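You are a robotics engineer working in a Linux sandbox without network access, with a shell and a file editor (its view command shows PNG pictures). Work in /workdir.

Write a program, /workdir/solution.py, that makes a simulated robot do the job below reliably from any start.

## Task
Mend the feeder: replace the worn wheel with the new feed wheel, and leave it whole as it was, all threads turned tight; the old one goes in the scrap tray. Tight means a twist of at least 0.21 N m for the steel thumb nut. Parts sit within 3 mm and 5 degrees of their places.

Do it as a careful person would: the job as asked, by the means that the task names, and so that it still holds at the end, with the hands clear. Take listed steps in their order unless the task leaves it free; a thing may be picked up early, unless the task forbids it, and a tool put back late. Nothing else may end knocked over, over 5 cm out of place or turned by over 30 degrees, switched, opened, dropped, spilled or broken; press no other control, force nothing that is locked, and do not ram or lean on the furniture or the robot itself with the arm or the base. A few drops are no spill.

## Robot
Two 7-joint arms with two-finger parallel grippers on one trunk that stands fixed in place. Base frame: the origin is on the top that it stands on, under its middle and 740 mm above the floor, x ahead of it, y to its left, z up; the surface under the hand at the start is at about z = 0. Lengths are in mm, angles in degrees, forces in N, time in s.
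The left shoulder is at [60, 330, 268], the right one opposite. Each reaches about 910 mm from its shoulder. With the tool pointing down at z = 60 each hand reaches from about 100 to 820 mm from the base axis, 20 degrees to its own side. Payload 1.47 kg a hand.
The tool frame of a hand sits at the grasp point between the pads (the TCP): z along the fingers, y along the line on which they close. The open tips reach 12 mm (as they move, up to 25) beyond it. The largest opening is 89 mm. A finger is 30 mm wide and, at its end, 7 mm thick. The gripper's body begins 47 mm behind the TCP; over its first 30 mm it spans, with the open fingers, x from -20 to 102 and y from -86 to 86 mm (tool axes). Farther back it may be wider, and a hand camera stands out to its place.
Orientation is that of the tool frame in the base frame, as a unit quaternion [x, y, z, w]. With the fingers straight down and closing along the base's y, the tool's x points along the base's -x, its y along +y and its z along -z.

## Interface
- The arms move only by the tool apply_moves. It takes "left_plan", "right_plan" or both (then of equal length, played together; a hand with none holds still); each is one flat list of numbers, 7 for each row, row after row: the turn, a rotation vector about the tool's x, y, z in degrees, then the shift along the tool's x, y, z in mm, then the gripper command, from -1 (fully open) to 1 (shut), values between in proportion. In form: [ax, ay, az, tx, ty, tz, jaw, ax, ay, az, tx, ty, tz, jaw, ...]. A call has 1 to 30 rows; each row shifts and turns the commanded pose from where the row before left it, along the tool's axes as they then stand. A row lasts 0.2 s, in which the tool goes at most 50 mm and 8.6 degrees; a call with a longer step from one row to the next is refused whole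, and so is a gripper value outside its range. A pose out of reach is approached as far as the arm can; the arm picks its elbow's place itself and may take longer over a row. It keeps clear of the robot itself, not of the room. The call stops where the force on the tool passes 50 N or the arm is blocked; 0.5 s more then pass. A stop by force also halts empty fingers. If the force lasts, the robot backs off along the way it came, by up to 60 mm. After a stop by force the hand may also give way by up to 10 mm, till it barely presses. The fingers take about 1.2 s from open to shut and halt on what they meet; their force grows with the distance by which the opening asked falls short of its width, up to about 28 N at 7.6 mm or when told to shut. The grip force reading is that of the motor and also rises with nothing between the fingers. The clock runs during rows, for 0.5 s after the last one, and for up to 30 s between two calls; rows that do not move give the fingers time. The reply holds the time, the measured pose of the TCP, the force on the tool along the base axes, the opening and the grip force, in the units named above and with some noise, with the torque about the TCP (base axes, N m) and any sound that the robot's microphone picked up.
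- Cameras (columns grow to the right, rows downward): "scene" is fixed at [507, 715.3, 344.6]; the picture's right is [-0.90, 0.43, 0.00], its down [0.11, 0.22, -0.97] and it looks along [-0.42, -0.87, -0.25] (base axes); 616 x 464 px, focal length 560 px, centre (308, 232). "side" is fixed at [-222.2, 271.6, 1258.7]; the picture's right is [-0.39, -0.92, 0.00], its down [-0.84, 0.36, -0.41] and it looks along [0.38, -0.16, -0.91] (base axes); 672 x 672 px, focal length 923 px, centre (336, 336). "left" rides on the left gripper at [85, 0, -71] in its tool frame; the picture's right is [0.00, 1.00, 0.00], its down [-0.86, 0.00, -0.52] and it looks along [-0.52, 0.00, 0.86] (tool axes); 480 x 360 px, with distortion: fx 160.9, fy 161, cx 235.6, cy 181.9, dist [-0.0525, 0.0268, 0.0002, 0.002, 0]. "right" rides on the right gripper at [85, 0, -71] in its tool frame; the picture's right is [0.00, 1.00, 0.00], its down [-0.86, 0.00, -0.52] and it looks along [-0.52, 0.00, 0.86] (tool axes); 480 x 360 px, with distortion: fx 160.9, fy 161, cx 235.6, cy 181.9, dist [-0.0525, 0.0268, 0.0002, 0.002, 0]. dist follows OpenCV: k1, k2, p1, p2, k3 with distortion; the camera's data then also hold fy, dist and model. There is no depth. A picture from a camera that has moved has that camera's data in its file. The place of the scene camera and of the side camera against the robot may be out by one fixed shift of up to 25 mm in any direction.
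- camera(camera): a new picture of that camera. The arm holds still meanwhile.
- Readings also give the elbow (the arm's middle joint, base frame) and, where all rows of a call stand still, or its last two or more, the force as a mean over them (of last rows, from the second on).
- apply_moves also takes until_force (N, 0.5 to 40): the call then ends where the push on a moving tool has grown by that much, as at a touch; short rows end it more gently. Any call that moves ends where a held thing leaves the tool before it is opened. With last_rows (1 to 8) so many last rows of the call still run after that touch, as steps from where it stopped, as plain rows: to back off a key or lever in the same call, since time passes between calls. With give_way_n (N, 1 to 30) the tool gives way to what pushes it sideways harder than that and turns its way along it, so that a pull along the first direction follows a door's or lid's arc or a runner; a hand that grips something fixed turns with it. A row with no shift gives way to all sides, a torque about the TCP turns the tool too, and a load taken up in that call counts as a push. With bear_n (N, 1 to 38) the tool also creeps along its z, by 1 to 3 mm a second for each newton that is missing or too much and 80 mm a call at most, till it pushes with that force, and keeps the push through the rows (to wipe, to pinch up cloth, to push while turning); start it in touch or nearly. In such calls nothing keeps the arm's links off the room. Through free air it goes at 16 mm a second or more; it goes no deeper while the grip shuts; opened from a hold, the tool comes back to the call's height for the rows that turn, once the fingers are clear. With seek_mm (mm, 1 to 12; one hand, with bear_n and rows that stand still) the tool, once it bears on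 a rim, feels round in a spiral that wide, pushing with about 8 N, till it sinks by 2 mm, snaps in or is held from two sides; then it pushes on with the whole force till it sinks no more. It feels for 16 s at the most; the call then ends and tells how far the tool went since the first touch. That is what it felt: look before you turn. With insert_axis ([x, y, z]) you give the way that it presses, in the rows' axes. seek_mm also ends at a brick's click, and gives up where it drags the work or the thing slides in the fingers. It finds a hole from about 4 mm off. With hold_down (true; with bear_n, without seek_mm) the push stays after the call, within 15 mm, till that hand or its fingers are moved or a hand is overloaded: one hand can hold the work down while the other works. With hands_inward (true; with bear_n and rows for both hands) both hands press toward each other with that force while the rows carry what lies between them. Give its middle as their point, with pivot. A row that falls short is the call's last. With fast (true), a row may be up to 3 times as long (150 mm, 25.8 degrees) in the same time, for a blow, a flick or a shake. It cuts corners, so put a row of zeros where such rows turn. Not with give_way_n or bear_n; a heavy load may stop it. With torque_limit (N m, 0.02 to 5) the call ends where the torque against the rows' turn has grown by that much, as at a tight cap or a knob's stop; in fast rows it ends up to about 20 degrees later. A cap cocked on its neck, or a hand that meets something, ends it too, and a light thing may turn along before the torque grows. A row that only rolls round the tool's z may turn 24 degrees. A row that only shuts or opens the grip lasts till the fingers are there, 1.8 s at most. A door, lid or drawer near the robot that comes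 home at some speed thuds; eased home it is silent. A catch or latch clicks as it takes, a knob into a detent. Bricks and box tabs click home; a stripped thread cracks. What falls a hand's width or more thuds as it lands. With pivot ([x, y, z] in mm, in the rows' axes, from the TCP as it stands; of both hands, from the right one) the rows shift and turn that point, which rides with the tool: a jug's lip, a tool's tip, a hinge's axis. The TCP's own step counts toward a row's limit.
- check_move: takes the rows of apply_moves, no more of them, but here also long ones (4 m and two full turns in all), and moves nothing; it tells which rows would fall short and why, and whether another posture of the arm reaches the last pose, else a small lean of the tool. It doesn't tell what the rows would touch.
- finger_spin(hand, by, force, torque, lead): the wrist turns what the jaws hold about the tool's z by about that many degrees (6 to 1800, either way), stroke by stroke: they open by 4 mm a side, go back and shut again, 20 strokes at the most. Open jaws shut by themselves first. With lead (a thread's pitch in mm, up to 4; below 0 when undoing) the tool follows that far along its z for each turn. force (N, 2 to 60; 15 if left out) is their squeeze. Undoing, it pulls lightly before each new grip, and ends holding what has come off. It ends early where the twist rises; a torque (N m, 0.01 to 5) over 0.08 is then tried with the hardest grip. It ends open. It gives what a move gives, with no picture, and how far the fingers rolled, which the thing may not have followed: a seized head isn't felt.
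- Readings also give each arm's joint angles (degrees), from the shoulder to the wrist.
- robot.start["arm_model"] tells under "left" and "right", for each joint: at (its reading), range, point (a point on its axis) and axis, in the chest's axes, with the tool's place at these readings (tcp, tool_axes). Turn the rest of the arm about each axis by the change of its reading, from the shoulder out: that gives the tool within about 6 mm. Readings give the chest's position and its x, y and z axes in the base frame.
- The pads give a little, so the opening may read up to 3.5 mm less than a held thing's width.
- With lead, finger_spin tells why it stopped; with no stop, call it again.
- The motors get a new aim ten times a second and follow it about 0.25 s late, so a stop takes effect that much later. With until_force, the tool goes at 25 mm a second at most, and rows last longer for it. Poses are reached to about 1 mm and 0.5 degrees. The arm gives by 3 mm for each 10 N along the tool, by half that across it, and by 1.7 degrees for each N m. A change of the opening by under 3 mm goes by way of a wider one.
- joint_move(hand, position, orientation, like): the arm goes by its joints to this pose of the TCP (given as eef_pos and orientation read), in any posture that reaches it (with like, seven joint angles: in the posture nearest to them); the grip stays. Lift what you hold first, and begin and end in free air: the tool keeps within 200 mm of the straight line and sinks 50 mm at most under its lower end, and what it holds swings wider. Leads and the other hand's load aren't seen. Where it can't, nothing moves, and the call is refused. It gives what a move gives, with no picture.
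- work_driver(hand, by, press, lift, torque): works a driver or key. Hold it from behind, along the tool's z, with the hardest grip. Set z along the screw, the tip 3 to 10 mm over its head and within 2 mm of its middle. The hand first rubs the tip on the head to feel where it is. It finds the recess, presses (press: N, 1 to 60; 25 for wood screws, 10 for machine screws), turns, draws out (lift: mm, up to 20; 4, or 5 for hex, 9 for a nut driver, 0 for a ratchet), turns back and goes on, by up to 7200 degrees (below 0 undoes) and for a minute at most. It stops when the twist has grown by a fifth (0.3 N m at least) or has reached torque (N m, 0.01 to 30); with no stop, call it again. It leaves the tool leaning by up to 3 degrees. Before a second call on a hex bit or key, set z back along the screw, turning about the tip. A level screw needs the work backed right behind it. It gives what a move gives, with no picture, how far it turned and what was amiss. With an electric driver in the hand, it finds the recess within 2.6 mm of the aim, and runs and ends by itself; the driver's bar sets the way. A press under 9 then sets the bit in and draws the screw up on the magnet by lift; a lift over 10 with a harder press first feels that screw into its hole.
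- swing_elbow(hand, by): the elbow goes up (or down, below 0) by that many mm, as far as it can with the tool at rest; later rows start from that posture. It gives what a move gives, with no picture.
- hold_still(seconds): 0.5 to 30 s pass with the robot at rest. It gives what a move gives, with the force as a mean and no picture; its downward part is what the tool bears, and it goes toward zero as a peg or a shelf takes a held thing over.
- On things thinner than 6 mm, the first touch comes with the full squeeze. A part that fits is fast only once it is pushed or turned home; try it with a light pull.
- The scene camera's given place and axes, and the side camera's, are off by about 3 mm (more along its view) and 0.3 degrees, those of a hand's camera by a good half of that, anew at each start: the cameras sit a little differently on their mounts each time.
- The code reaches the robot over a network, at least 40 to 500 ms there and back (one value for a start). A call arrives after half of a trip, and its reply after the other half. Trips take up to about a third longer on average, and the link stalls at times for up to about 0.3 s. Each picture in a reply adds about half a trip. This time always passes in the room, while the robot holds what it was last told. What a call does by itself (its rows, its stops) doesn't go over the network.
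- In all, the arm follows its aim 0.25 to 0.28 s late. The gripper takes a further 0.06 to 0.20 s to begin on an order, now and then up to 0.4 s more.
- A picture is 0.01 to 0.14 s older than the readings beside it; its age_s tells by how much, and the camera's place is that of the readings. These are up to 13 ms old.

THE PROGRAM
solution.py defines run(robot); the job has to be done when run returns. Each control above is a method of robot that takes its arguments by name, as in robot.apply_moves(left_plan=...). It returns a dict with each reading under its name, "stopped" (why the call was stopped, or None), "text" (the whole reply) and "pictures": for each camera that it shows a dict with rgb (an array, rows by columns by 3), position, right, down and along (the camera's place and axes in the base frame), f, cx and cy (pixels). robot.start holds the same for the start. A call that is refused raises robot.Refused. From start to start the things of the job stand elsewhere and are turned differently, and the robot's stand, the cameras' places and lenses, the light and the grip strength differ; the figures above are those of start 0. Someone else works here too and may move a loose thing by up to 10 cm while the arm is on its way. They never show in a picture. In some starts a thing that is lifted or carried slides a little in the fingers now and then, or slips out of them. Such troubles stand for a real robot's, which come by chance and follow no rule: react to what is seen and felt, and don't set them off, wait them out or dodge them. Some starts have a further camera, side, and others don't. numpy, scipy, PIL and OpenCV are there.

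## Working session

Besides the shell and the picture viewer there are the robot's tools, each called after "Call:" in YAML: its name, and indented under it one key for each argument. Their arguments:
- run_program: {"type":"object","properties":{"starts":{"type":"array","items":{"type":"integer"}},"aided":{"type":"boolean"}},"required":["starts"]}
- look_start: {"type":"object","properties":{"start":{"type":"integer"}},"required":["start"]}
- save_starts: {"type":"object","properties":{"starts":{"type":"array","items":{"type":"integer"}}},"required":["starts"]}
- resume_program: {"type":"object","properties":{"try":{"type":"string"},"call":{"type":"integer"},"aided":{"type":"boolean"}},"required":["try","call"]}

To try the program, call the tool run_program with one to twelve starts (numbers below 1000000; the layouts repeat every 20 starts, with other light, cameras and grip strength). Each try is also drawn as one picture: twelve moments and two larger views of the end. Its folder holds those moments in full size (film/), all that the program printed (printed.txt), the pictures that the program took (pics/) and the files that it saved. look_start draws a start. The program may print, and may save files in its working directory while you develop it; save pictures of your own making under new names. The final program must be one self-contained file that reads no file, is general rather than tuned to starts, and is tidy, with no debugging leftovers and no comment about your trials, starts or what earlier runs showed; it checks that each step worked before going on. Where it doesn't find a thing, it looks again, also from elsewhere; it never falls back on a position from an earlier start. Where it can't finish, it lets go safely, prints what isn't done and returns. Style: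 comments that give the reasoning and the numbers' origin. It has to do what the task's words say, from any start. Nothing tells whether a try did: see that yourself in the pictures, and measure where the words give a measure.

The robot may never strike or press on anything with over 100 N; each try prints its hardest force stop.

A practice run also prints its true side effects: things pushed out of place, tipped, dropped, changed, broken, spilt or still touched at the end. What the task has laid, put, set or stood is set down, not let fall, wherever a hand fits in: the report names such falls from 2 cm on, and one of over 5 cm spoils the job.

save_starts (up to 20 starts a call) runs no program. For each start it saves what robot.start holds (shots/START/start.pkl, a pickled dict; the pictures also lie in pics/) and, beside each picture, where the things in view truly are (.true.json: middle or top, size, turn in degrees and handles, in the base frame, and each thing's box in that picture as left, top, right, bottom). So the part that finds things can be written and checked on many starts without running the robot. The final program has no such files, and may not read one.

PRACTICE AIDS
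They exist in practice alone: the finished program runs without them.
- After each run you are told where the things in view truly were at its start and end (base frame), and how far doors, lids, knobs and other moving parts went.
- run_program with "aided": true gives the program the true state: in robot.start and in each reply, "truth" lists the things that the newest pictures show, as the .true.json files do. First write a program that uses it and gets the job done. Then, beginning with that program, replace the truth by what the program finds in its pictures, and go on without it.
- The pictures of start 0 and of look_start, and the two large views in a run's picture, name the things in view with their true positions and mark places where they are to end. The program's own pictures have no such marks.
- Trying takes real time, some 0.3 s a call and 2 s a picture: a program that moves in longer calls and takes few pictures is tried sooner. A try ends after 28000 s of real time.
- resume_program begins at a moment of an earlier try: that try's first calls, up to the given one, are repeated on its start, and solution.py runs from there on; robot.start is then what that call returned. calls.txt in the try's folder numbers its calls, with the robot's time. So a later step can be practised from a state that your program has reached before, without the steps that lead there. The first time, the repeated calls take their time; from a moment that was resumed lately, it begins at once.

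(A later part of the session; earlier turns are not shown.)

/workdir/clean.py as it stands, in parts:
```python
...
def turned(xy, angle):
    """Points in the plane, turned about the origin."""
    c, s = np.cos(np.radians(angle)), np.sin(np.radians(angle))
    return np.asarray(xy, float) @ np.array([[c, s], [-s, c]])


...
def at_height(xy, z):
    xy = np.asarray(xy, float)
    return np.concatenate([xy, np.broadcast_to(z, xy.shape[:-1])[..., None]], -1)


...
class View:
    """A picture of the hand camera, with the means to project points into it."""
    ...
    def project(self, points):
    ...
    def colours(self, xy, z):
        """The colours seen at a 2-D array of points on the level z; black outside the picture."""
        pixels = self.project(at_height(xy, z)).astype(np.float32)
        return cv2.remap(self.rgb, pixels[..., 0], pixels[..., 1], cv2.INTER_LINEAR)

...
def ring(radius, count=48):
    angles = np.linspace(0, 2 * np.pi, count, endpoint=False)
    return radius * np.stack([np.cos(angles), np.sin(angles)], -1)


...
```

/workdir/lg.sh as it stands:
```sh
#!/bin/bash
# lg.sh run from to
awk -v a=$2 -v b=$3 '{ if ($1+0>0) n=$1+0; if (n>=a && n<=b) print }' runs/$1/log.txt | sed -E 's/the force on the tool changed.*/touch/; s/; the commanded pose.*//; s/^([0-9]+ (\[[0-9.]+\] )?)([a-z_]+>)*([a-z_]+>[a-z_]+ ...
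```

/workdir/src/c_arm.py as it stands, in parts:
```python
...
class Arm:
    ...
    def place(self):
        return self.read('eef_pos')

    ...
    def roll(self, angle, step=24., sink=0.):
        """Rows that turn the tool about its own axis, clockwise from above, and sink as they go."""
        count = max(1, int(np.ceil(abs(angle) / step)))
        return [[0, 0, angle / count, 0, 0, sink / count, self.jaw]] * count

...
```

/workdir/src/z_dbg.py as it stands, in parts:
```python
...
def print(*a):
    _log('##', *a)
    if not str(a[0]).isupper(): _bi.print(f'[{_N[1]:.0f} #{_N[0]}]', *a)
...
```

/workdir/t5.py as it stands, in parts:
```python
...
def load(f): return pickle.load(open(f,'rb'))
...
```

```bash
cd /workdir; ./lg.sh 018_start46 212 250 170; echo; grep -h "^## [A-Z][A-Z]" runs/018_start4[2348]/log.txt | sed -E 's/TWISTS \[.*\]/TWISTS/' | tr '\n' ';' | sed 's/## //g'
```

```text
212 [387.1] travel>rise>move [115.1, 139.1, 170.0] h-61.8 tl [-13.6  25.3] F [1.1, 0.5, 0.4] Tz 0.0 w 65.8 g 0.3  
213 [388.1] pick_up>travel>move [116.2, 139.2, 169.7] h-63.5 tl [-12.9  25.3] F [0.6, -0.5, 0.1] Tz -0.02 w 65.8 g 0.0  
214 fetch>pick_up>look PIC 14 [(' cover', 324, 414, 14, 18, 0), (' wheel', 77, 218, 9, -60, 0), ('collar', 273, 180, 75, -90, 0), ('mb nut', 327, 25, 8, -28, 0), ('mb nut
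215 [390.1] fetch>pick_up>move [94.8, 186.8, 80.5] h-63.4 tl [-12.9  25.4] F [-0.2, -0.2, -0.2] Tz -0.03 w 65.8 g 0.1  
216 fetch>pick_up>look PIC 15 [(' cover', 324, 414, 14, 18, 0), (' wheel', 77, 218, 9, -60, 0), ('mb nut', 327, 25, 8, -28, 0), ('mb nut', 249, 10, 8, 24, 0), (' wheel', 
217 pick_up>choose>reaches CHK : row 5 (row 5: the arm would meet the robot's body; short by 143.0 mm and 0.0 degre
218 pick_up>choose>reaches CHK : row 8, 9, 10, 11 (row 8: the arm would meet the robot's body; short by 13.0 mm and
219 pick_up>choose>reaches CHK : row 5 (row 5: the arm would meet the robot's body; short by 124.0 mm and 0.0 degre
220 pick_up>choose>reaches CHK : row 3, 4, 5 (row 3: the arm would meet the robot's body; short by 17.0 mm and 5.0 
221 pick_up>choose>reaches CHK : row 4, 5, 6 (row 4: the arm would meet the robot's body; short by 15.0 mm and 6.0 
222 pick_up>choose>reaches CHK : row 3, 4, 5 (row 3: the arm would meet the robot's body; short by 16.0 mm and 6.0 
223 pick_up>choose>reaches CHK : row 7, 8, 9, 10 (row 7: the arm would meet the robot's body; short by 9.0 mm and 1
225 [395.2] travel>rise>move [116.5, 140.1, 171.6] h-63.4 tl [-12.7  25.3] F [-0.1, -0.6, 0.8] Tz -0.03 w 65.8 g 0.1  
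226 [396.2] pick_up>travel>move [121.4, 143.1, 171.2] h-58.9 tl [-14.9  24.9] F [0.6, 0.3, -0.6] Tz -0.02 w 65.8 g 0.1  
227 [397.2] pick_up>travel>move [121.8, 142.4, 169.8] h-59.0 tl [-14.7  24.5] F [-0.3, -0.1, -0.4] Tz 0.02 w 65.8 g 0.1  
228 fetch>pick_up>look PIC 16 [(' cover', 324, 414, 14, 18, 0), (' wheel', 77, 218, 9, -60, 0), ('collar', 273, 180, 75, -90, 0), ('mb nut', 327, 25, 8, -28, 0), ('mb nut
229 [399.4] fetch>pick_up>move [94.0, 189.3, 78.9] h-59.0 tl [-14.6  24.3] F [0.8, 0.0, 0.2] Tz -0.01 w 65.8 g 0.0  
230 fetch>pick_up>look PIC 17 [(' cover', 324, 414, 14, 18, 0), (' wheel', 77, 218, 9, -60, 0), ('mb nut', 327, 25, 8, -28, 0), ('mb nut', 249, 10, 8, 24, 0), (' wheel', 
231 pick_up>choose>reaches CHK : row 5 (row 5: the arm would meet the robot's body; short by 124.0 mm and 0.0 degre
232 pick_up>choose>reaches CHK : row 8, 9, 10, 11 (row 8: the arm would meet the robot's body; short by 12.0 mm and
233 pick_up>choose>reaches CHK : row 5 (row 5: the arm would meet the robot's body; short by 124.0 mm and 0.0 degre
234 pick_up>choose>reaches CHK : row 3, 4, 5 (row 3: the arm would meet the robot's body; short by 16.0 mm and 5.0 
235 pick_up>choose>reaches CHK : row 3, 4, 5 (row 3: the arm would meet the robot's body; short by 8.0 mm and 4.0 d
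236 pick_up>choose>reaches CHK : row 3, 4, 5 (row 3: the arm would meet the robot's body; short by 15.0 mm and 6.0 
237 pick_up>choose>reaches CHK : row 7, 8, 9, 10 (row 7: the arm would meet the robot's body; short by 8.0 mm and 1
239 [404.4] travel>rise>move [121.7, 143.0, 170.3] h-58.8 tl [-14.8  24.3] F [-1.0, -0.2, -0.8] Tz 0.0 w 65.8 g 0.0  
240 [405.4] pick_up>travel>move [120.7, 141.5, 170.1] h-59.7 tl [-14.5  24.6] F [0.4, -0.5, 0.7] Tz 0.0 w 65.8 g 0.1  
241 fetch>pick_up>look PIC 18 [(' cover', 324, 414, 14, 18, 0), (' wheel', 77, 218, 9, -60, 0), ('collar', 273, 180, 75, -90, 0), ('mb nut', 327, 25, 8, -28, 0), ('mb nut
242 [407.3] fetch>pick_up>move [96.4, 188.0, 80.5] h-59.7 tl [-14.5  24.8] F [-0.3, -0.6, 0.0] Tz 0.0 w 65.8 g 0.1  
243 fetch>pick_up>look PIC 19 [(' cover', 324, 414, 14, 18, 0), (' wheel', 77, 218, 9, -60, 0), ('mb nut', 327, 25, 8, -28, 0), ('mb nut', 249, 10, 8, 24, 0), (' wheel', 
244 pick_up>choose>reaches CHK : row 3, 4, 5 (row 3: the arm would meet the robot's body; short by 9.0 mm and 3.0 d
245 pick_up>choose>reaches CHK : row 8, 9, 10, 11 (row 8: the arm would meet the robot's body; short by 14.0 mm and
246 pick_up>choose>reaches CHK : row 5 (row 5: the arm would meet the robot's body; short by 125.0 mm and 0.0 degre
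247 pick_up>choose>reaches CHK : row 3, 4, 5 (row 3: the arm would meet the robot's body; short by 17.0 mm and 5.0 
248 pick_up>choose>reaches CHK : row 3, 4, 5 (row 3: the arm would meet the robot's body; short by 9.0 mm and 4.0 d
249 pick_up>choose>reaches CHK : row 7, 8, 9, 10 (row 7: the arm would meet the robot's body; short by 11.0 mm and 

CHECK feed wheel [ 0.21 -0.07  0.45 -0.   -0.    0.  ] 0.77;CHECK collar [ 0.02  0.2   3.88 -0.    0.   -0.  ] 0.48;CHECK cover [-0.69 -0.33 -0.76 -0.21  0.02  1.03] 0.8;TURNS 0.235138650000785;TWISTS 0.44;CHECK thumb nut [ 0.03  0.08 -1.27 -0.   -0.    0.  ] 1.0;TURNS 0.0709601249749574;TWISTS 0.41500000000000004;CHECK thumb nut [ 0.07  0.1  -1.13 -0.   -0.   -0.  ] 0.98;CHECK feed wheel [ 0.29  0.01 -0.59 -0.   -0.    0.  ] 0.66;CHECK collar [ 0.03  0.07  2.76 -0.    0.   -0.  ] 0.33;CHECK cover [-0.03 -0.74 -0.52 -0.25  0.2   1.24] 0.78;TURNS 0.4511970749275081;TWISTS 0.4775;CHECK thumb nut [-0.18  0.15 -1.67 -0.    0.    0.  ] 1.0;TURNS 0.3270861513143286;TWISTS 0.38;CHECK thumb nut [ 0.02  0.06 -1.38 -0.   -0.    0.  ] 0.98;CHECK feed wheel [ 0.32  0.23  0.71 -0.    0.    0.  ] 0.76;CHECK collar [ 0.04  0.    4.21 -0.    0.   -0.  ] 0.29;CHECK cover [-0.67 -0.15  0.48  0.1   0.11  0.78] 0.81;TURNS 0.2440888540482017;TWISTS 0.305;CHECK thumb nut [ 0.38  0.07 -1.08 -0.   -0.   -0.  ] 0.94;TURNS 0.07429484801472608;TWISTS 0.28;CHECK thumb nut [ 0.36  0.26 -0.58 -0.    0.   -0.  ] 0.98;CHECK feed wheel [ 0.25  0.22 -0.25 -0.   -0.    0.  ] 0.79;CHECK collar [ 0.04  0.05  3.7  -0.    0.   -0.  ] 0.5;CHECK cover [ 0.12 -0.55 -0.35  0.14  0.06  0.45] 0.8;TURNS 0.3841046840331216;TWISTS 0.415;CHECK thumb nut [ 0.26  0.08 -1.63 -0.   -0.   -0.  ] 0.94;TURNS 0.40153166668094054;TWISTS 0.49749999999999994;CHECK thumb nut [ 0.15  0.14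 -1.38  0.   -0.   -0.  ] 0.98;
```

```bash
cd /workdir; ./lg.sh 018_start44 398 412 200; grep "^403 " runs/018_start44/log.txt | cut -c200-900; echo; ./lg.sh 018_start43 385 428 170
```

```text
398 [583.4] fetch>pick_up>move [382.4, 281.7, 40.8] h38.6 tl [-0.   0.4] F [0.0, -0.3, -0.4] Tz 0.01 w 26.0 g 21.3  
399 [585.2] travel>rise>move [380.3, 281.4, 168.5] h38.7 tl [ 0.1 -0.1] F [0.0, 0.0, -1.0] Tz 0.01 w 26.0 g 21.5  
400 [587.4] start_thread>travel>move [263.4, 201.5, 169.0] h87.4 tl [0.1 0.2] F [0.6, -0.1, -0.7] Tz -0.02 w 26.0 g 21.1  
401 [588.3] start_thread>lower_onto_pin>move [262.1, 201.9, 139.9] h87.7 tl [-0.1  0.2] F [-1.1, -1.0, -0.1] Tz 0.0 w 26.0 g 20.1  
402 [590.1] start_thread>lower_onto_pin>feel [261.8, 202.1, 128.6] h87.9 tl [-0.1  0.2] F [-1.0, 0.3, -1.6] Tz 0.02 w 26.0 g 21.2  
403 [591.6] screw_on>start_thread>feel [262.2, 201.7, 128.1] h87.7 tl [0.2 0.1] F [-0.7, -0.3, -0.1] Tz 0.02 w 26.0 g 21.0 STOP row 5 (left hand): the force on the tool passed its limit at 50 N (the r
404 [608.7] screw_on>start_thread>seek [261.9, 202.4, 123.5] h89.6 tl [-0.1 -0.9] F [3.0, 2.5, 0.0] Tz -0.01 w 25.8 g 21.4  {'the left tool went since the first touch': [0.1, 0.2, -1.5], 'stops so far
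405 [611.7] screw_on>start_thread [262.0, 202.2, 122.7] h209.5 tl [-0.2 -0.6] F [1.4, 3.2, 2.7] Tz 0.01 w 25.8 g 21.1  {'stops so far': '1, the hardest at 50 N'}
406 [612.8] screw_on>start_thread>feel [262.1, 202.2, 122.7] h209.7 tl [-0.2 -0.4] F [-0.3, 0.1, 0.8] Tz 0.03 w 25.8 g 21.6 STOP row 2 (left hand): touch
407 [613.9] screw_on>stroke>jaws [261.0, 201.9, 122.3] h209.7 tl [-0.2 -0.4] F [0.6, -0.3, 0.0] Tz 0.0 w 36.1 g 0.1  {'stops so far': '1, the hardest at 50 N'}
408 [616.6] screw_on>stroke [260.5, 202.4, 122.1] h88.1 tl [-0.  -0.8] F [-0.3, -1.1, -0.9] Tz -0.01 w 36.1 g 0.0  {'stops so far': '1, the hardest at 50 N'}
409 [617.4] stroke>settle>move [262.1, 202.5, 123.9] h87.1 tl [-0.1  0.1] F [0.5, -0.6, 0.5] Tz 0.0 w 36.1 g 0.1  {'stops so far': '1, the hardest at 50 N'}
410 [618.2] stroke>settle>move [261.1, 202.1, 123.8] h87.6 tl [-0.1  0.1] F [-0.5, 0.1, -0.1] Tz -0.02 w 36.1 g 0.0  {'stops so far': '1, the hardest at 50 N'}
411 [619.3] stroke>grip>jaws [261.7, 201.9, 124.0] h87.5 tl [0.  0.2] F [2.2, 0.0, 0.2] Tz -0.06 w 27.2 g 21.4  {'stops so far': '1, the hardest at 50 N'}
412 [621.9] screw_on>stroke [262.5, 202.5, 122.6] h207.4 tl [0.2 0.2] F [5.1, 4.4, 0.4] Tz 0.02 w 26.0 g 20.7  {'stops so far': '1, the hardest at 50 N'}
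readings are from after the stop); the commanded {'stops so far': '1, the hardest at 50 N', 'stopped in row 5 (left hand)': 'the force on the tool passed its limit at 50 N (the readings are from after the stop); the commanded pose is now the measured one'}

385 [696.4] screw_on>tighten [112.3, 59.0, 116.2] h253.7 tl [0.3 0.4] F [2.0, 0.3, -3.5] Tz 0.1 w 28.0 g 27.7  
386 [697.4] screw_on>tighten [112.0, 58.1, 116.5] h250.0 tl [0.3 0.2] F [2.3, 1.8, 0.5] Tz 0.06 w 27.5 g 28.0  
387 [698.5] screw_on>tighten [111.9, 57.7, 116.5] h246.6 tl [0.4 0.3] F [2.5, 1.0, -2.7] Tz 0.1 w 27.5 g 28.1  
## TWISTS [ 0.26  0.39  0.41  0.46  0.58  0.46  0.23  0.3   0.32  0.28  0.19  0.15  0.16  0.09 -0.01 -0.09  0.04  0.44  0.49  0.4   0.36  0.34  0.29  0.23  0.1   0.06  0.
388 [700.7] screw_on>jaws [110.6, 57.6, 116.8] h246.0 tl [0.4 0.2] F [-0.9, 0.2, -0.3] Tz 0.0 w 38.5 g 0.0  
389 [702.0] screw_on>rise>move [111.5, 59.5, 171.0] h246.2 tl [-0.1  0.1] F [-0.7, -0.4, 0.0] Tz -0.02 w 38.5 g 0.0  
390 screw_on>check_seated>look PIC 26 [(' cover', 143, 129, 98, -90, 0), (' wheel', 120, 130, 57, -89, 0), ('mb nut', 233, -65, 8, -132, 0), ('mb nut', 112, 58, 97, 121, 
## CHECK thumb nut [-0.18  0.15 -1.67 -0.    0.    0.  ] 1.0
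392 [705.9] pick_up>travel>move [234.7, -65.8, 170.7] h-73.2 tl [-0.3  0.2] F [-0.4, 0.1, 0.5] Tz -0.01 w 38.5 g 0.0  
393 fetch>pick_up>look PIC 27 [(' cover', 143, 129, 98, -90, 0), (' wheel', 120, 130, 57, -89, 0), ('mb nut', 233, -65, 8, -132, 0), ('mb nut', 112, 58, 97, 121, 0), (' w
394 [707.9] fetch>pick_up>move [233.6, -66.9, 78.4] h-73.2 tl [0.2 0.3] F [0.2, 0.1, 0.0] Tz 0.02 w 38.5 g 0.2  
395 fetch>pick_up>look PIC 28 [(' cover', 143, 129, 98, -90, 0), (' wheel', 120, 130, 57, -89, 0), ('mb nut', 233, -65, 8, -132, 0), ('mb nut', 112, 58, 97, 121, 0), (' w
396 [709.7] fetch>pick_up>move [231.7, -63.6, 49.6] h-72.8 tl [-0.1 -0.2] F [0.0, 0.1, -0.2] Tz 0.02 w 38.5 g 0.1  
397 [712.0] fetch>pick_up>feel [229.7, -64.4, 28.7] h-72.8 tl [-0.  -0.3] F [-0.3, 0.9, 0.3] Tz 0.0 w 38.5 g 0.0  
398 [713.0] pick_up>settle>move [231.5, -66.0, 28.8] h-73.2 tl [0.3 0.2] F [-0.4, 0.1, 0.1] Tz 0.01 w 38.5 g 0.0  
399 [714.1] pick_up>settle>move [232.8, -66.2, 28.8] h-73.2 tl [-0.2 -0.3] F [-0.2, 0.0, -0.5] Tz 0.04 w 38.5 g 0.1  
400 [715.5] pick_up>grip>jaws [232.9, -66.1, 28.7] h-73.2 tl [-0.  -0.3] F [0.1, -0.3, -0.9] Tz 0.02 w 26.8 g 27.6  
401 [716.6] fetch>pick_up>move [233.8, -65.4, 41.1] h-73.2 tl [-0.  -0.3] F [-0.6, 0.3, -0.5] Tz 0.03 w 26.8 g 27.9  
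402 [718.7] travel>rise>move [232.8, -65.4, 171.0] h-73.2 tl [-0.1 -0.1] F [0.3, 0.4, -0.8] Tz -0.03 w 25.4 g 28.1  
403 [722.9] start_thread>travel>move [110.8, 201.3, 171.0] h52.0 tl [-0.1  0.1] F [0.7, 0.1, -0.5] Tz -0.01 w 25.4 g 27.9  
404 [724.3] start_thread>lower_onto_pin>move [111.9, 204.1, 137.0] h51.8 tl [0.1 0.1] F [0.0, -0.9, -0.8] Tz -0.03 w 25.4 g 27.6  
405 [726.2] start_thread>lower_onto_pin>feel [111.0, 203.3, 134.2] h51.8 tl [0.1 0.1] F [-0.4, -0.1, -0.3] Tz -0.01 w 25.4 g 27.8  
406 [727.2] lower_onto_pin>settle>move [111.0, 203.3, 134.2] h51.8 tl [0.1 0.1] F [0.5, -0.1, -0.8] Tz -0.03 w 25.4 g 28.2  {'left hand out of reach, approached as far as
407 [728.3] lower_onto_pin>settle>move [111.0, 203.3, 134.2] h51.8 tl [0.1 0.1] F [-0.2, -0.1, -1.0] Tz 0.0 w 25.4 g 27.8  {'left hand out of reach, approached as far as 
408 [729.3] lower_onto_pin>settle>move [111.0, 203.3, 134.2] h51.8 tl [0.1 0.1] F [-0.5, 0.1, 0.0] Tz -0.01 w 25.4 g 27.6  {'left hand out of reach, approached as far as 
409 [730.4] lower_onto_pin>settle>move [111.0, 203.3, 134.2] h51.8 tl [0.1 0.1] F [-0.1, 0.9, 0.0] Tz -0.04 w 25.4 g 28.4  {'left hand out of reach, approached as far as 
410 [734.1] screw_on>start_thread>feel [111.0, 203.3, 134.2] h51.8 tl [0.1 0.1] F [0.2, 0.3, -1.5] Tz 0.01 w 25.4 g 27.7  
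## Trouble: the thumb nut does not catch on its thread.
411 [735.4] recover>rise>move [110.4, 205.5, 169.2] h51.8 tl [ 0.3 -0. ] F [0.4, -0.3, -0.6] Tz 0.0 w 25.4 g 27.8  
413 [740.0] park>travel>move [250.6, -7.9, 170.6] h-60.9 tl [0.3 0.1] F [0.3, -0.6, 0.3] Tz 0.01 w 25.4 g 27.7  
414 [741.9] park>set_down>move [250.0, -6.9, 59.7] h-60.3 tl [-0.5 -0.2] F [-0.4, -0.2, -0.1] Tz 0.0 w 25.4 g 27.5  
415 [745.8] park>set_down>feel [249.2, -4.1, 27.8] h-60.3 tl [-0.4 -0.3] F [-0.5, -0.1, 0.5] Tz 0.0 w 25.4 g 27.9 STOP row 15 (left hand): touch
416 [747.2] park>set_down>feel [249.3, -4.9, 27.9] h-60.3 tl [-0.5 -0.2] F [0.1, -0.3, 0.4] Tz -0.01 w 25.4 g 28.2 STOP row 3 (left hand): touch
417 [748.7] park>set_down>jaws [249.3, -5.1, 27.9] h-60.3 tl [-0.5 -0.2] F [0.9, -0.6, -0.6] Tz 0.01 w 38.0 g 0.1  
418 [750.4] set_down>rise>move [247.7, -4.1, 167.3] h-60.3 tl [-0.2 -0. ] F [0.1, -0.6, 0.7] Tz -0.01 w 38.0 g 0.0  
420 [752.4] pick_up>travel>move [251.0, -5.0, 169.6] h-59.8 tl [0.3 0.5] F [-0.1, -0.3, 0.2] Tz 0.0 w 38.0 g 0.0  
421 fetch>pick_up>look PIC 29 [(' cover', 143, 129, 98, -90, 0), (' wheel', 120, 130, 57, -89, 0), ('mb nut', 248, -4, 8, -128, 0), ('mb nut', 112, 58, 97, 121, 0), (' wh
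422 [754.6] fetch>pick_up>move [251.2, -4.4, 82.6] h-59.7 tl [-0.2  0.3] F [-0.6, -0.3, 0.1] Tz -0.03 w 38.0 g 0.1  
423 fetch>pick_up>look PIC 30 [(' cover', 143, 129, 98, -90, 0), (' wheel', 120, 130, 57, -89, 0), ('mb nut', 248, -4, 8, -128, 0), ('mb nut', 112, 58, 97, 121, 0), ('p t
424 [756.4] fetch>pick_up>move [246.4, -4.3, 49.0] h-60.3 tl [-0.   0.2] F [0.0, -0.8, -0.2] Tz -0.05 w 38.0 g 0.1  
425 [758.6] fetch>pick_up>feel [247.5, -5.1, 29.1] h-60.3 tl [-0.1  0.1] F [-0.8, -0.6, 0.4] Tz 0.0 w 38.0 g 0.2  
426 [759.9] pick_up>settle>move [246.3, -4.1, 28.0] h-60.3 tl [ 0.2 -0.4] F [-0.6, -0.7, -0.5] Tz 0.0 w 38.0 g 0.2  
427 [761.0] pick_up>settle>move [248.3, -4.3, 30.1] h-60.3 tl [-0.1  0.1] F [0.2, -1.1, 0.6] Tz 0.01 w 38.0 g 0.1  
428 [762.0] pick_up>settle>move [248.7, -4.7, 28.8] h-60.3 tl [ 0. -0.] F [-0.3, -0.2, 1.0] Tz 0.01 w 38.0 g 0.1  
```

```bash
cd /workdir; cat pk.py; cat mont.py; cat t6.py; grep PIC runs/018_start54/log.txt | cut -c1-60 | sed -n 9,16p; python3 pk.py runs/018_start54/p011.pkl runs/018_start54/p012.pkl runs/018_start46/p014.pkl runs/018_start46/p015.pkl runs/018_start41/p006.pkl runs/018_start53/p003.pkl; ls runs/018_start54/*.png
```

```text
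import sys,pickle,cv2,os
# dump pkl pictures as png next to them
for f in sys.argv[1:]:
    r=pickle.load(open(f,'rb'))
    for c,p in r['pictures'].items(): cv2.imwrite(f[:-4]+'.png',p['rgb'][:,:,::-1])
import sys,cv2,numpy as np
# usage: mont.py out cols scale [crop x0,y0,x1,y1|-] files...
out,cols,sc,crop=sys.argv[1],int(sys.argv[2]),float(sys.argv[3]),sys.argv[4]
ims=[]
for f in sys.argv[5:]:
    im=cv2.imread(f)
    if crop!='-':
        x0,y0,x1,y1=map(int,crop.split(',')); im=im[y0:y1,x0:x1]
    im=cv2.resize(im,None,fx=sc,fy=sc,interpolation=cv2.INTER_CUBIC if sc>1 else cv2.INTER_AREA)
    cv2.putText(im,'/'.join(f.split('/')[-3::2])[-34:],(3,14),0,0.45,(255,0,255),1)
    ims.append(im)
h=max(i.shape[0] for i in ims);w=max(i.shape[1] for i in ims)
ims=[cv2.copyMakeBorder(i,0,h-i.shape[0],0,w-i.shape[1],0) for i in ims]
while len(ims)%cols: ims.append(np.zeros_like(ims[0]))
cv2.imwrite(out,np.vstack([np.hstack(ims[i:i+cols]) for i in range(0,len(ims),cols)]))
from t5 import *
def draw(v,part,pose,name,ims,half=40):
    px,m=silhouette(v,outline_of(part),pose); c=v.project(pose[:3]).astype(int)
    x0,y0=np.maximum(c-half,0); k=320/(2*half)
    im=cv2.resize(np.clip(v.rgb[y0:y0+2*half,x0:x0+2*half,::-1]**.7*255,0,255).astype(np.uint8),(320,320),interpolation=cv2.INTER_CUBIC)
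    for p in px: cv2.circle(im,tuple(((p-[x0,y0]+.5)*k).astype(int).tolist()),1,(255,0,255),-1)
    cv2.putText(im,name,(2,12),0,.4,(255,255,255)); ims.append(im)
def sheet(ims,cols=5,out='v/a.png'):
    while len(ims)%cols: ims.append(0*ims[0])
    cv2.imwrite(out,np.vstack([np.hstack(ims[i:i+cols]) for i in range(0,len(ims),cols)]))
if __name__=='__main__':
  ims=[]
  for n,part in (('w_h170',wheel),('w_h50',wheel),('c_h170',collar),('c_h50',collar),('n_h170',nut),('n_h50',nut)):
    r=load(f'runs/013_start12/{n}.pkl'); v=View(r['pictures']['left'],np.zeros(6)); p=r['pose'][0]
    ps=spot_round(v,part,0,p[:2],150)
    print(n,[(q[:4],round(fit_part([v],part,q,(5,5,0,0,0,0))[1],2)) for q in ps],[(t['centre'],t['yaw']) for t in r['truth'] if t['name']==part.name and 'centre' in t])
    if ps: draw(v,part,ps[0],n,ims,32 if part is wheel else 20)
  for n,part,dz in (('013_start12/wa',wheel,7),('013_start12/wb0',wheel,7),('013_start12/wb3',wheel,7),('013_start12/wb5',wheel,7),('007_start12/b2',worn,7),('013_start12/va',cover,29),('013_start12/vb0',cover,29),('013_start12/vb2',cover,29),('013_start12/ve',cover,0)):
    r=load(f'runs/{n}.pkl'); v=View(r['pictures']['left'],np.zeros(6)); p,R,w=r['pose']
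    psi=np.degrees(np.arctan2(R[0,1],-R[1,1]))
    g=np.r_[p-[0,0,dz],0,0,0]
    if part is cover: g[0]-=3.5
    if dz==0: g[2]=88
    q,fo,_=fit_part([v],part,g,(3,3,2,3*(part is cover),3,3))
    print(n,q-g,round(fo,2),wrap(bore_yaw(v,q)-psi,60).round(1),[(t['centre']-p,t['yaw']-round(psi,1),t['tilt']) for t in r['truth'] if t['name'].endswith(part.name) and 'centre' in t])
    draw(v,part,q,n,ims,48 if part is not cover else 160)
  sheet(ims)
202 take_off>look PIC 9 [(' cover', 218, 474, 14, 42, 0), ('
214 scrap>look PIC 10 [(' cover', 218, 474, 14, 42, 0), (' w
220 scrap>in_tray>look PIC 11 [(' cover', 218, 474, 14, 42, 
222 scrap>find>search>look_at>look PIC 12 [(' cover', 218, 4
224 scrap>find>search>look_at>look PIC 13 [(' cover', 218, 4
226 scrap>find>search>look_at>look PIC 14 [(' cover', 218, 4
228 scrap>find>search>overviews>look_at>look PIC 15 [(' cove
230 scrap>find>search>overviews>look_at>look PIC 16 [(' cove
runs/018_start54/film.png
runs/018_start54/p011.png
runs/018_start54/p012.png
```

```bash
cd /workdir; python3 mont.py v/a.png 3 0.9 - runs/018_start54/p011.png runs/018_start54/p012.png runs/018_start41/p006.png runs/018_start46/p014.png runs/018_start46/p015.png runs/018_start53/p003.png; grep "^40[5-6] " runs/018_start43/log.txt | cut -c150-700; ./lg.sh 018_start43 436 450 170; grep -c . runs/018_start43/log.txt; grep "out of reach" runs/018_*/log.txt | cut -c1-120 | head -20
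```

```text
eft hand out of reach, approached as far as the arm can': "row 1 (row 1: the arm would meet the robot's body; short by 6.0 mm and 0.0 degrees)"}
436 [776.8] lower_onto_pin>settle>move [111.5, 202.4, 129.6] h51.8 tl [-0.2  0.1] F [0.8, -0.7, -1.2] Tz -0.01 w 25.6 g 28.2  
437 [777.8] lower_onto_pin>settle>move [110.0, 201.5, 128.6] h51.8 tl [ 0.2 -0.3] F [-0.4, 0.0, -0.4] Tz 0.02 w 25.6 g 27.7  
438 [778.9] lower_onto_pin>settle>move [110.8, 201.6, 129.4] h51.8 tl [0.2 0.4] F [0.4, 0.1, -0.1] Tz 0.02 w 25.6 g 27.8  
439 [780.7] screw_on>start_thread>feel [110.8, 201.3, 127.2] h51.8 tl [0.4 0.3] F [0.2, -0.8, -0.3] Tz 0.03 w 25.6 g 27.8 STOP row 5 (left hand): touch
440 [781.9] screw_on>start_thread>feel [111.0, 201.2, 127.4] h52.0 tl [0.  0.3] F [0.2, -0.3, 0.5] Tz -0.02 w 25.6 g 28.1 STOP row 2 (left hand): touch
441 [789.2] screw_on>start_thread>seek [111.3, 201.2, 124.2] h52.1 tl [0.1 0.3] F [0.0, -1.2, 0.4] Tz 0.01 w 25.6 g 28.2 STOP row 3 (left hand): it sank and bears again, 
442 [792.5] screw_on>start_thread [113.0, 201.8, 123.1] h172.2 tl [0.2 0.2] F [3.6, 7.2, 4.1] Tz 0.02 w 25.6 g 27.7  
443 [793.5] screw_on>start_thread>feel [113.0, 201.9, 123.1] h172.1 tl [0.3 0.3] F [0.5, 0.1, -0.4] Tz -0.05 w 25.6 g 28.1 STOP row 1 (left hand): touch
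444 [795.0] screw_on>stroke>jaws [113.0, 201.9, 123.0] h172.1 tl [0.3 0.3] F [0.7, -0.5, -0.2] Tz 0.05 w 35.8 g 0.0  
445 [797.9] screw_on>stroke [111.4, 201.4, 122.7] h52.0 tl [0.  0.3] F [-0.2, 0.4, -0.1] Tz -0.01 w 35.8 g 0.0  
446 [798.9] stroke>settle>move [110.7, 202.1, 123.7] h51.7 tl [-0.1  0.2] F [0.3, 0.7, 1.0] Tz 0.0 w 35.8 g 0.0  
447 [800.5] stroke>grip>jaws [111.3, 201.4, 123.8] h51.7 tl [0.1 0. ] F [2.5, -3.1, -0.2] Tz 0.0 w 27.5 g 28.3  
448 [803.6] screw_on>stroke [112.4, 202.0, 122.5] h171.7 tl [0.2 0.1] F [3.4, 0.0, -0.3] Tz -0.02 w 27.3 g 28.0  
449 [804.8] screw_on>stroke>jaws [110.9, 202.0, 122.4] h171.7 tl [0.2 0.1] F [0.1, 0.2, -0.6] Tz 0.02 w 36.0 g 0.0  
450 [807.9] screw_on>stroke [110.4, 202.5, 122.5] h52.0 tl [0.1 0.1] F [-0.6, -0.1, -0.6] Tz -0.02 w 36.0 g 0.0  
520
runs/018_start43/log.txt:406 [727.2] screw_on>start_thread>lower_onto_pin>settle>move [111.0, 203.3, 134.2] h51.8 tl [0.
runs/018_start43/log.txt:407 [728.3] screw_on>start_thread>lower_onto_pin>settle>move [111.0, 203.3, 134.2] h51.8 tl [0.
runs/018_start43/log.txt:408 [729.3] screw_on>start_thread>lower_onto_pin>settle>move [111.0, 203.3, 134.2] h51.8 tl [0.
runs/018_start43/log.txt:409 [730.4] screw_on>start_thread>lower_onto_pin>settle>move [111.0, 203.3, 134.2] h51.8 tl [0.
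```

View /workdir/v/a.png

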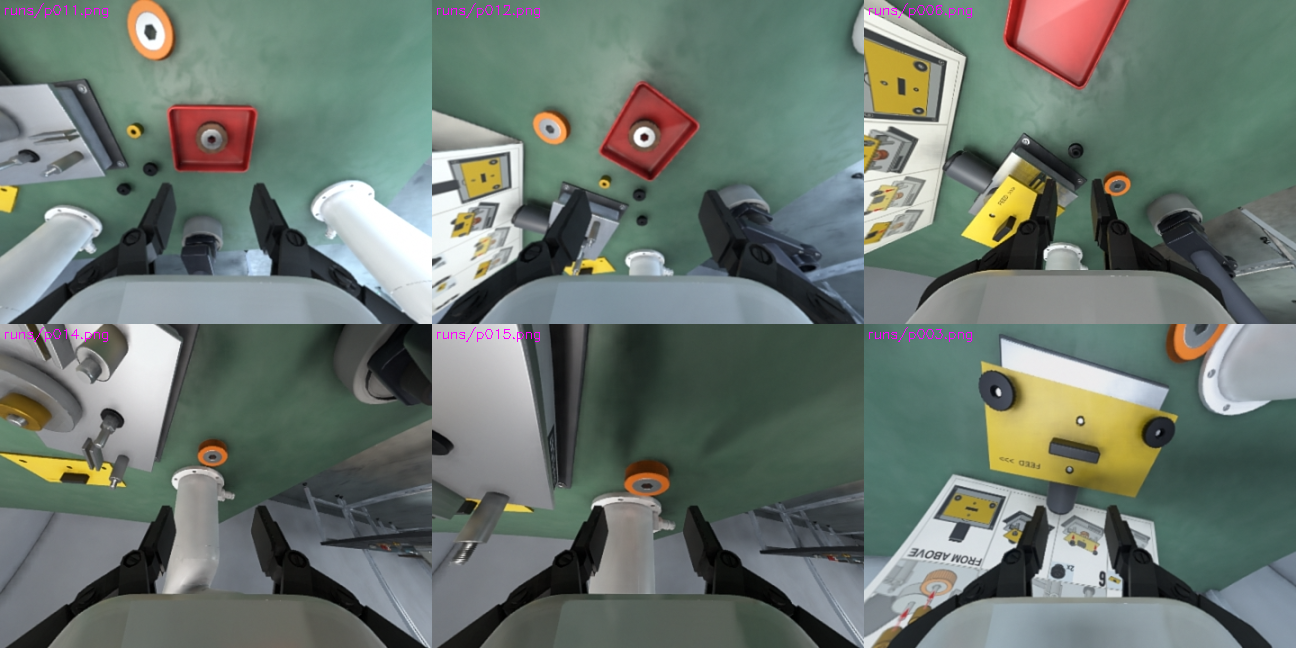

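```bash
cd /workdir; cat > u1.py <<'EOF'
from t5 import *
ims=[]
for d in ('018_start53','018_start46','018_start43'):
    e=load(f'runs/{d}/end.pkl'); b=e['bare'][::-1,::-1].astype(np.uint8)*255
    ims.append(cv2.resize(b,None,fx=1.6,fy=1.6,interpolation=0))
cv2.imwrite('v/b.png',np.hstack(ims))
ims=[]
for d in ('018_start48','018_start42','018_start44'):
  for f in sorted(glob.glob(f'runs/{d}/p*.pkl')):
    r=load(f)
    if 'check_seated' in r['where'] or 'measure' in r['where']:
        v=View(r['pictures']['left'],r['mount']); im=r['pictures']['left']['rgb'][:280,100:380,::-1]
        ims.append(cv2.resize(im,None,fx=1.5,fy=1.5,interpolation=cv2.INTER_CUBIC)); print(f,r['where'])
        if len(ims)%3==0: break
cv2.imwrite('v/a.png',np.vstack([np.hstack(ims[:3]),np.hstack(ims[3:6])]))
EOF
python3 u1.py
```

```text
runs/018_start48/p015.pkl put_on>measure_in_hand>look
runs/018_start48/p016.pkl put_on>check_seated>look
runs/018_start48/p019.pkl put_on>check_seated>look
runs/018_start42/p016.pkl put_on>measure_in_hand>look
runs/018_start42/p017.pkl put_on>check_seated>look
runs/018_start42/p020.pkl put_on>check_seated>look
runs/018_start44/p014.pkl put_on>measure_in_hand>look
runs/018_start44/p015.pkl put_on>check_seated>look
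runs/018_start44/p018.pkl put_on>check_seated>look
```

View /workdir/v/a.png

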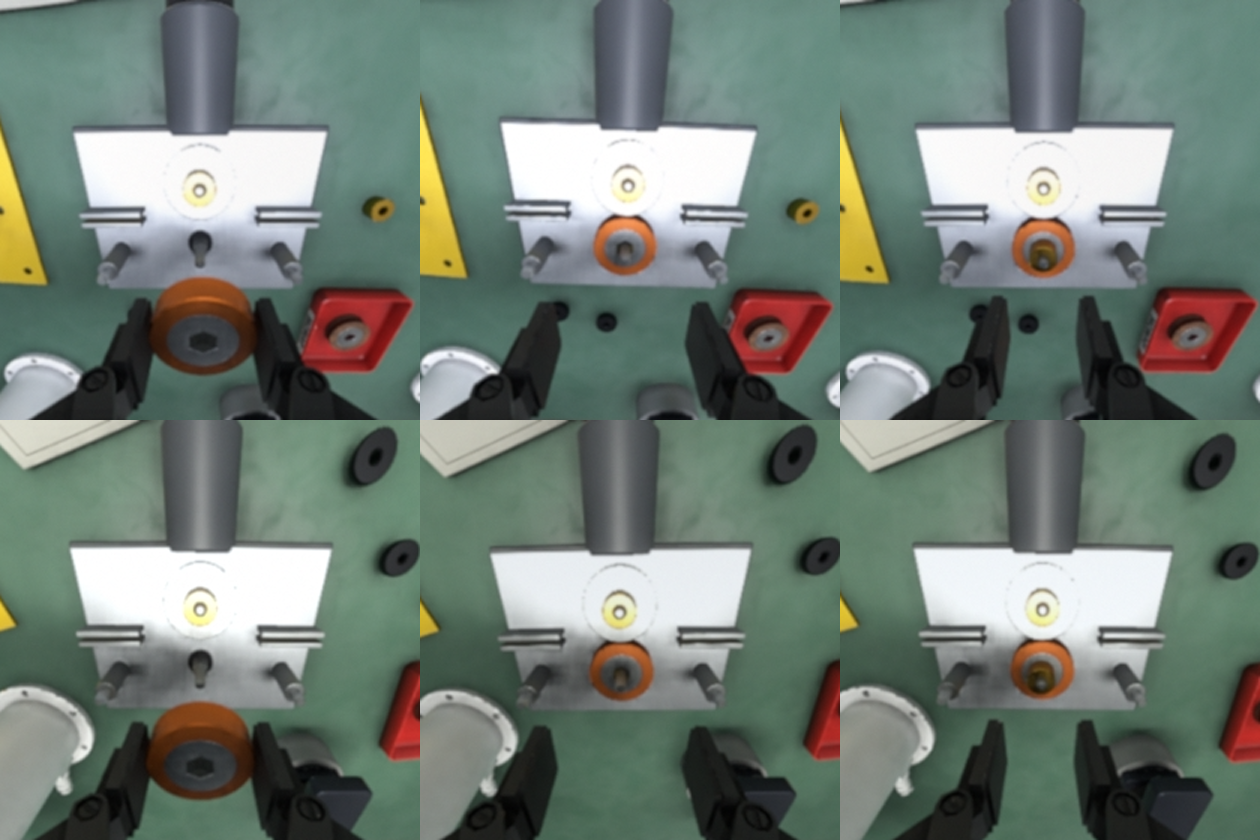

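View /workdir/v/b.png

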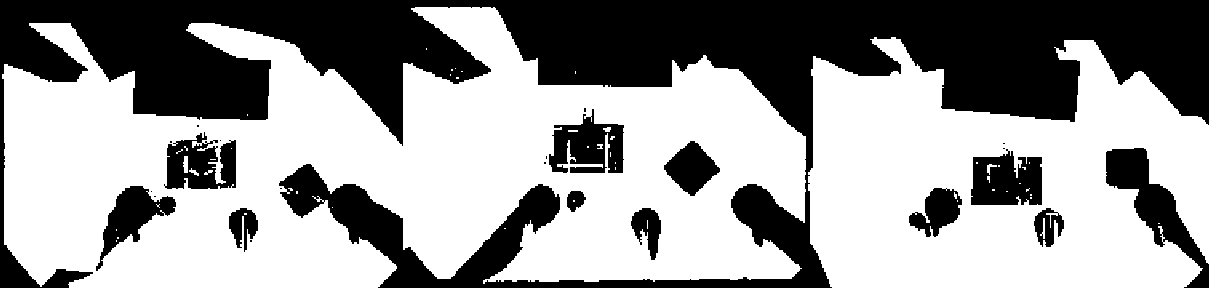

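```bash
cd /workdir; cat > u2.py <<'EOF'
from t5 import *
# candidates: pictures that see the mast from near
c=[]
for f in sorted(glob.glob('runs/018_start4[238]/p*.pkl')+glob.glob('runs/018_start53/p*.pkl')+glob.glob('runs/018_start46/p*.pkl')):
    r=load(f); v=View(r['pictures']['left'],r['mount']); p=v.project(np.array([[20.,0,90]]))[0]
    if 40<p[0]<440 and 30<p[1]<240 and not (150<p[0]<330 and p[1]>190): c.append((np.linalg.norm(v.place-[20,0,90]),f,p,v.place))
c.sort(key=lambda t:t[0])
ims=[];last=[]
for d,f,p,pl in c:
    if any(np.linalg.norm(pl-q)<70 for q in last): continue
    last.append(pl); r=load(f); v=View(r['pictures']['left'],r['mount'])
    im=(np.clip(v.rgb,0,1)**.6*255).astype(np.uint8)[:280,:,::-1].copy(); im=cv2.resize(im,None,fx=1.3,fy=1.3)
    def poly(P,col): cv2.polylines(im,[(v.project(P)*1.3).astype(np.int32)],True,col,1)
    poly(at_height(ring(48),0),(255,0,255)); poly(at_height(ring(48),45),(255,0,255))
    poly(at_height(np.array([[-40,-40],[80,-40],[80,40],[-40,40]]),100),(0,255,255))
    cv2.putText(im,f[5:],(2,12),0,.4,(255,255,255)); ims.append(im); print(f,pl)
    if len(ims)==6: break
cv2.imwrite('v/a.png',np.vstack([np.hstack(ims[i:i+2]) for i in (0,2,4)]))
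EOF
python3 u2.py
```

```text
runs/018_start43/p026.pkl [ 74.96 -17.18 238.73]
runs/018_start42/p014.pkl [ 132.12 -110.8   239.77]
runs/018_start48/p006.pkl [229.63  26.5  242.03]
runs/018_start48/p013.pkl [233.62 -67.99 241.82]
runs/018_start53/p012.pkl [ 199.5  -175.43  240.26]Traceback (most recent call last):
  File "/workdir/u2.py", line 18, in <module>
    cv2.imwrite('v/a.png',np.vstack([np.hstack(ims[i:i+2]) for i in (0,2,4)]))
                          ~~~~~~~~~^^^^^^^^^^^^^^^^^^^^^^^^^^^^^^^^^^^^^^^^^^
    return _nx.concatenate(arrs, 0, dtype=dtype, casting=casting)
           ~~~~~~~~~~~~~~~^^^^^^^^^^^^^^^^^^^^^^^^^^^^^^^^^^^^^^^
ValueError: all the input array dimensions except for the concatenation axis must match exactly, but along dimension 1, the array at index 0 has size 1248 and the array at index 2 has size 624
```

View /workdir/v/a.png

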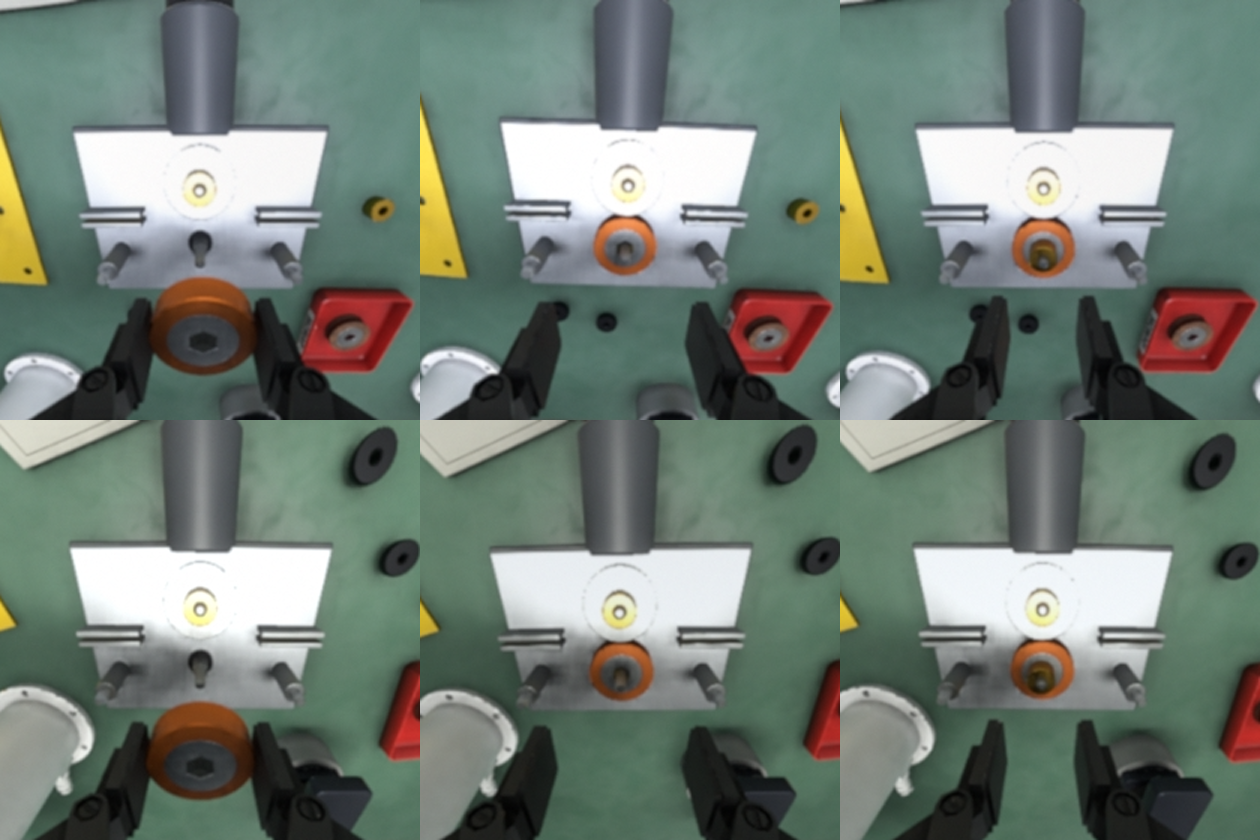

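```bash
cd /workdir; sed -i 's/for i in (0,2,4)/for i in (0,2)/' u2.py; python3 u2.py
```

```text
runs/018_start43/p026.pkl [ 74.96 -17.18 238.73]
runs/018_start42/p014.pkl [ 132.12 -110.8   239.77]
runs/018_start48/p006.pkl [229.63  26.5  242.03]
runs/018_start48/p013.pkl [233.62 -67.99 241.82]
runs/018_start53/p012.pkl [ 199.5  -175.43  240.26]
```

View /workdir/v/a.png

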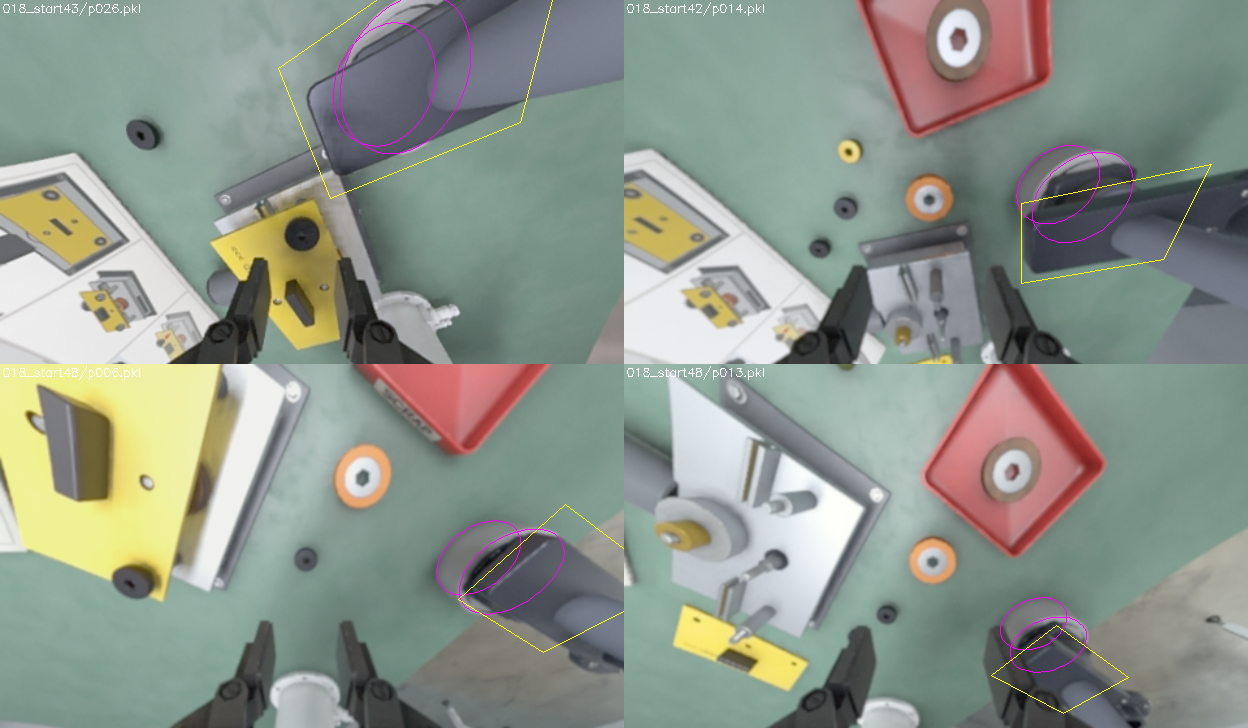

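```bash
cd /workdir; cat > u3.py <<'EOF'
from t5 import *
B=((-85,70,-111,111,8),(-74,63,-95,95,46),(60,175,-24,24,30),(-4,11,42,95,62),(-4,11,-95,-42,62))
C=((30,0,26,66),(30,0,11,83),(-31,72,7,84),(-31,-72,7,84),(-23,0,8,65))
ims=[]
for f in ('runs/018_start48/p013.pkl','runs/018_start48/p015.pkl','runs/018_start46/p014.pkl','runs/018_start54/p011.pkl'):
    r=load(f); v=View(r['pictures']['left'],r['mount']); c,y=r['feeder']; k=2
    im=(np.clip(v.rgb*.8,0,1)*255).astype(np.uint8)[:280,:,::-1].copy(); im=cv2.resize(im,None,fx=k,fy=k,interpolation=cv2.INTER_CUBIC)
    def poly(P,z,col):
        P=np.array(P,float); P=np.vstack([np.linspace(a,b,6) for a,b in zip(P,np.roll(P,-1,0))])
        cv2.polylines(im,[((v.project(at_height(c+turned(P,y),z))+.5)*k).astype(np.int32)],True,col,1)
    for a,b,d,e,z in B: poly([(a,d),(b,d),(b,e),(a,e)],z,(255,0,255))
    for a,b,rr,z in C: poly(ring(rr)+(a,b),z,(0,0,255))
    m=v.project(np.r_[c,46])*k; x0=int(np.clip(m[0]-300,0,360)); ims.append(im[:480,x0:x0+600])
cv2.imwrite('v/a.png',np.vstack([np.hstack(ims[i:i+2]) for i in (0,2)]))
for d in sorted(glob.glob('runs/018_*')+glob.glob('runs/014_*')):
  out=[]
  for f in sorted(glob.glob(d+'/p*.pkl')):
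    r=load(f)
    t=[t for t in r.get('truth',[]) if t['name']=='worn wheel' and 'centre' in t]
    if not t or t[0]['centre'][2]>20: continue
    v=View(r['pictures']['left'],r['mount']); c=np.array(t[0]['centre'])
    if np.linalg.norm(v.place[:2]-c[:2])>150: continue
    col=v.colours(np.array([c[:2]+ring(q) for q in(20,21,22)]),c[2]+9).reshape(-1,3); tr=v.colours(np.array([c[:2]+ring(q) for q in(36,38)]),4).reshape(-1,3)
    h=cv2.cvtColor(np.median(col,0)[None,None],cv2.COLOR_RGB2HSV)[0,0]; g=cv2.cvtColor(np.median(tr,0)[None,None],cv2.COLOR_RGB2HSV)[0,0]
    out.append('%d %.2f %.2f (%d %.2f %.2f)'%(*h,*g))
  print(d,' | '.join(out[:4]))
EOF
python3 u3.py
```

```text
runs/014_start20 23 0.36 0.29 (0 0.63 0.44)
runs/014_start23 
runs/014_start29 21 0.38 0.35 (357 0.57 0.48) | 23 0.37 0.36 (0 0.63 0.47) | 0 0.00 0.00 (0 0.00 0.00) | 0 0.00 0.00 (359 0.61 0.61)
runs/014_start33 
runs/018_start41 21 0.37 0.29 (359 0.61 0.48) | 20 0.37 0.52 (358 0.48 0.78) | 21 0.38 0.50 (359 0.54 0.60) | 21 0.37 0.47 (359 0.62 0.70)
runs/018_start42 20 0.41 0.31 (0 0.59 0.41) | 19 0.40 0.38 (0 0.70 0.57) | 20 0.36 0.33 (358 0.57 0.53) | 0 0.00 0.00 (0 0.00 0.00)
runs/018_start43 22 0.39 0.23 (0 0.59 0.38) | 22 0.38 0.37 (358 0.56 0.58) | 0 0.00 0.00 (0 0.00 0.00) | 21 0.36 0.36 (0 0.61 0.56)
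runs/018_start44 22 0.36 0.32 (0 0.64 0.47) | 0 0.00 0.00 (0 0.00 0.00) | 0 0.00 0.00 (0 0.00 0.00) | 0 0.00 0.00 (358 0.48 0.63)
runs/018_start46 19 0.40 0.37 (0 0.71 0.50)
runs/018_start48 22 0.33 0.37 (0 0.43 0.52) | 22 0.36 0.42 (358 0.48 0.67) | 23 0.39 0.44 (2 0.57 0.58) | 0 0.00 0.00 (0 0.00 0.00)
runs/018_start53 18 0.41 0.23 (359 0.72 0.32)
runs/018_start54 22 0.38 0.33 (0 0.65 0.45) | 20 0.38 0.37 (1 0.58 0.52) | 20 0.36 0.39 (1 0.58 0.54) | 18 0.33 0.43 (1 0.46 0.62)
```

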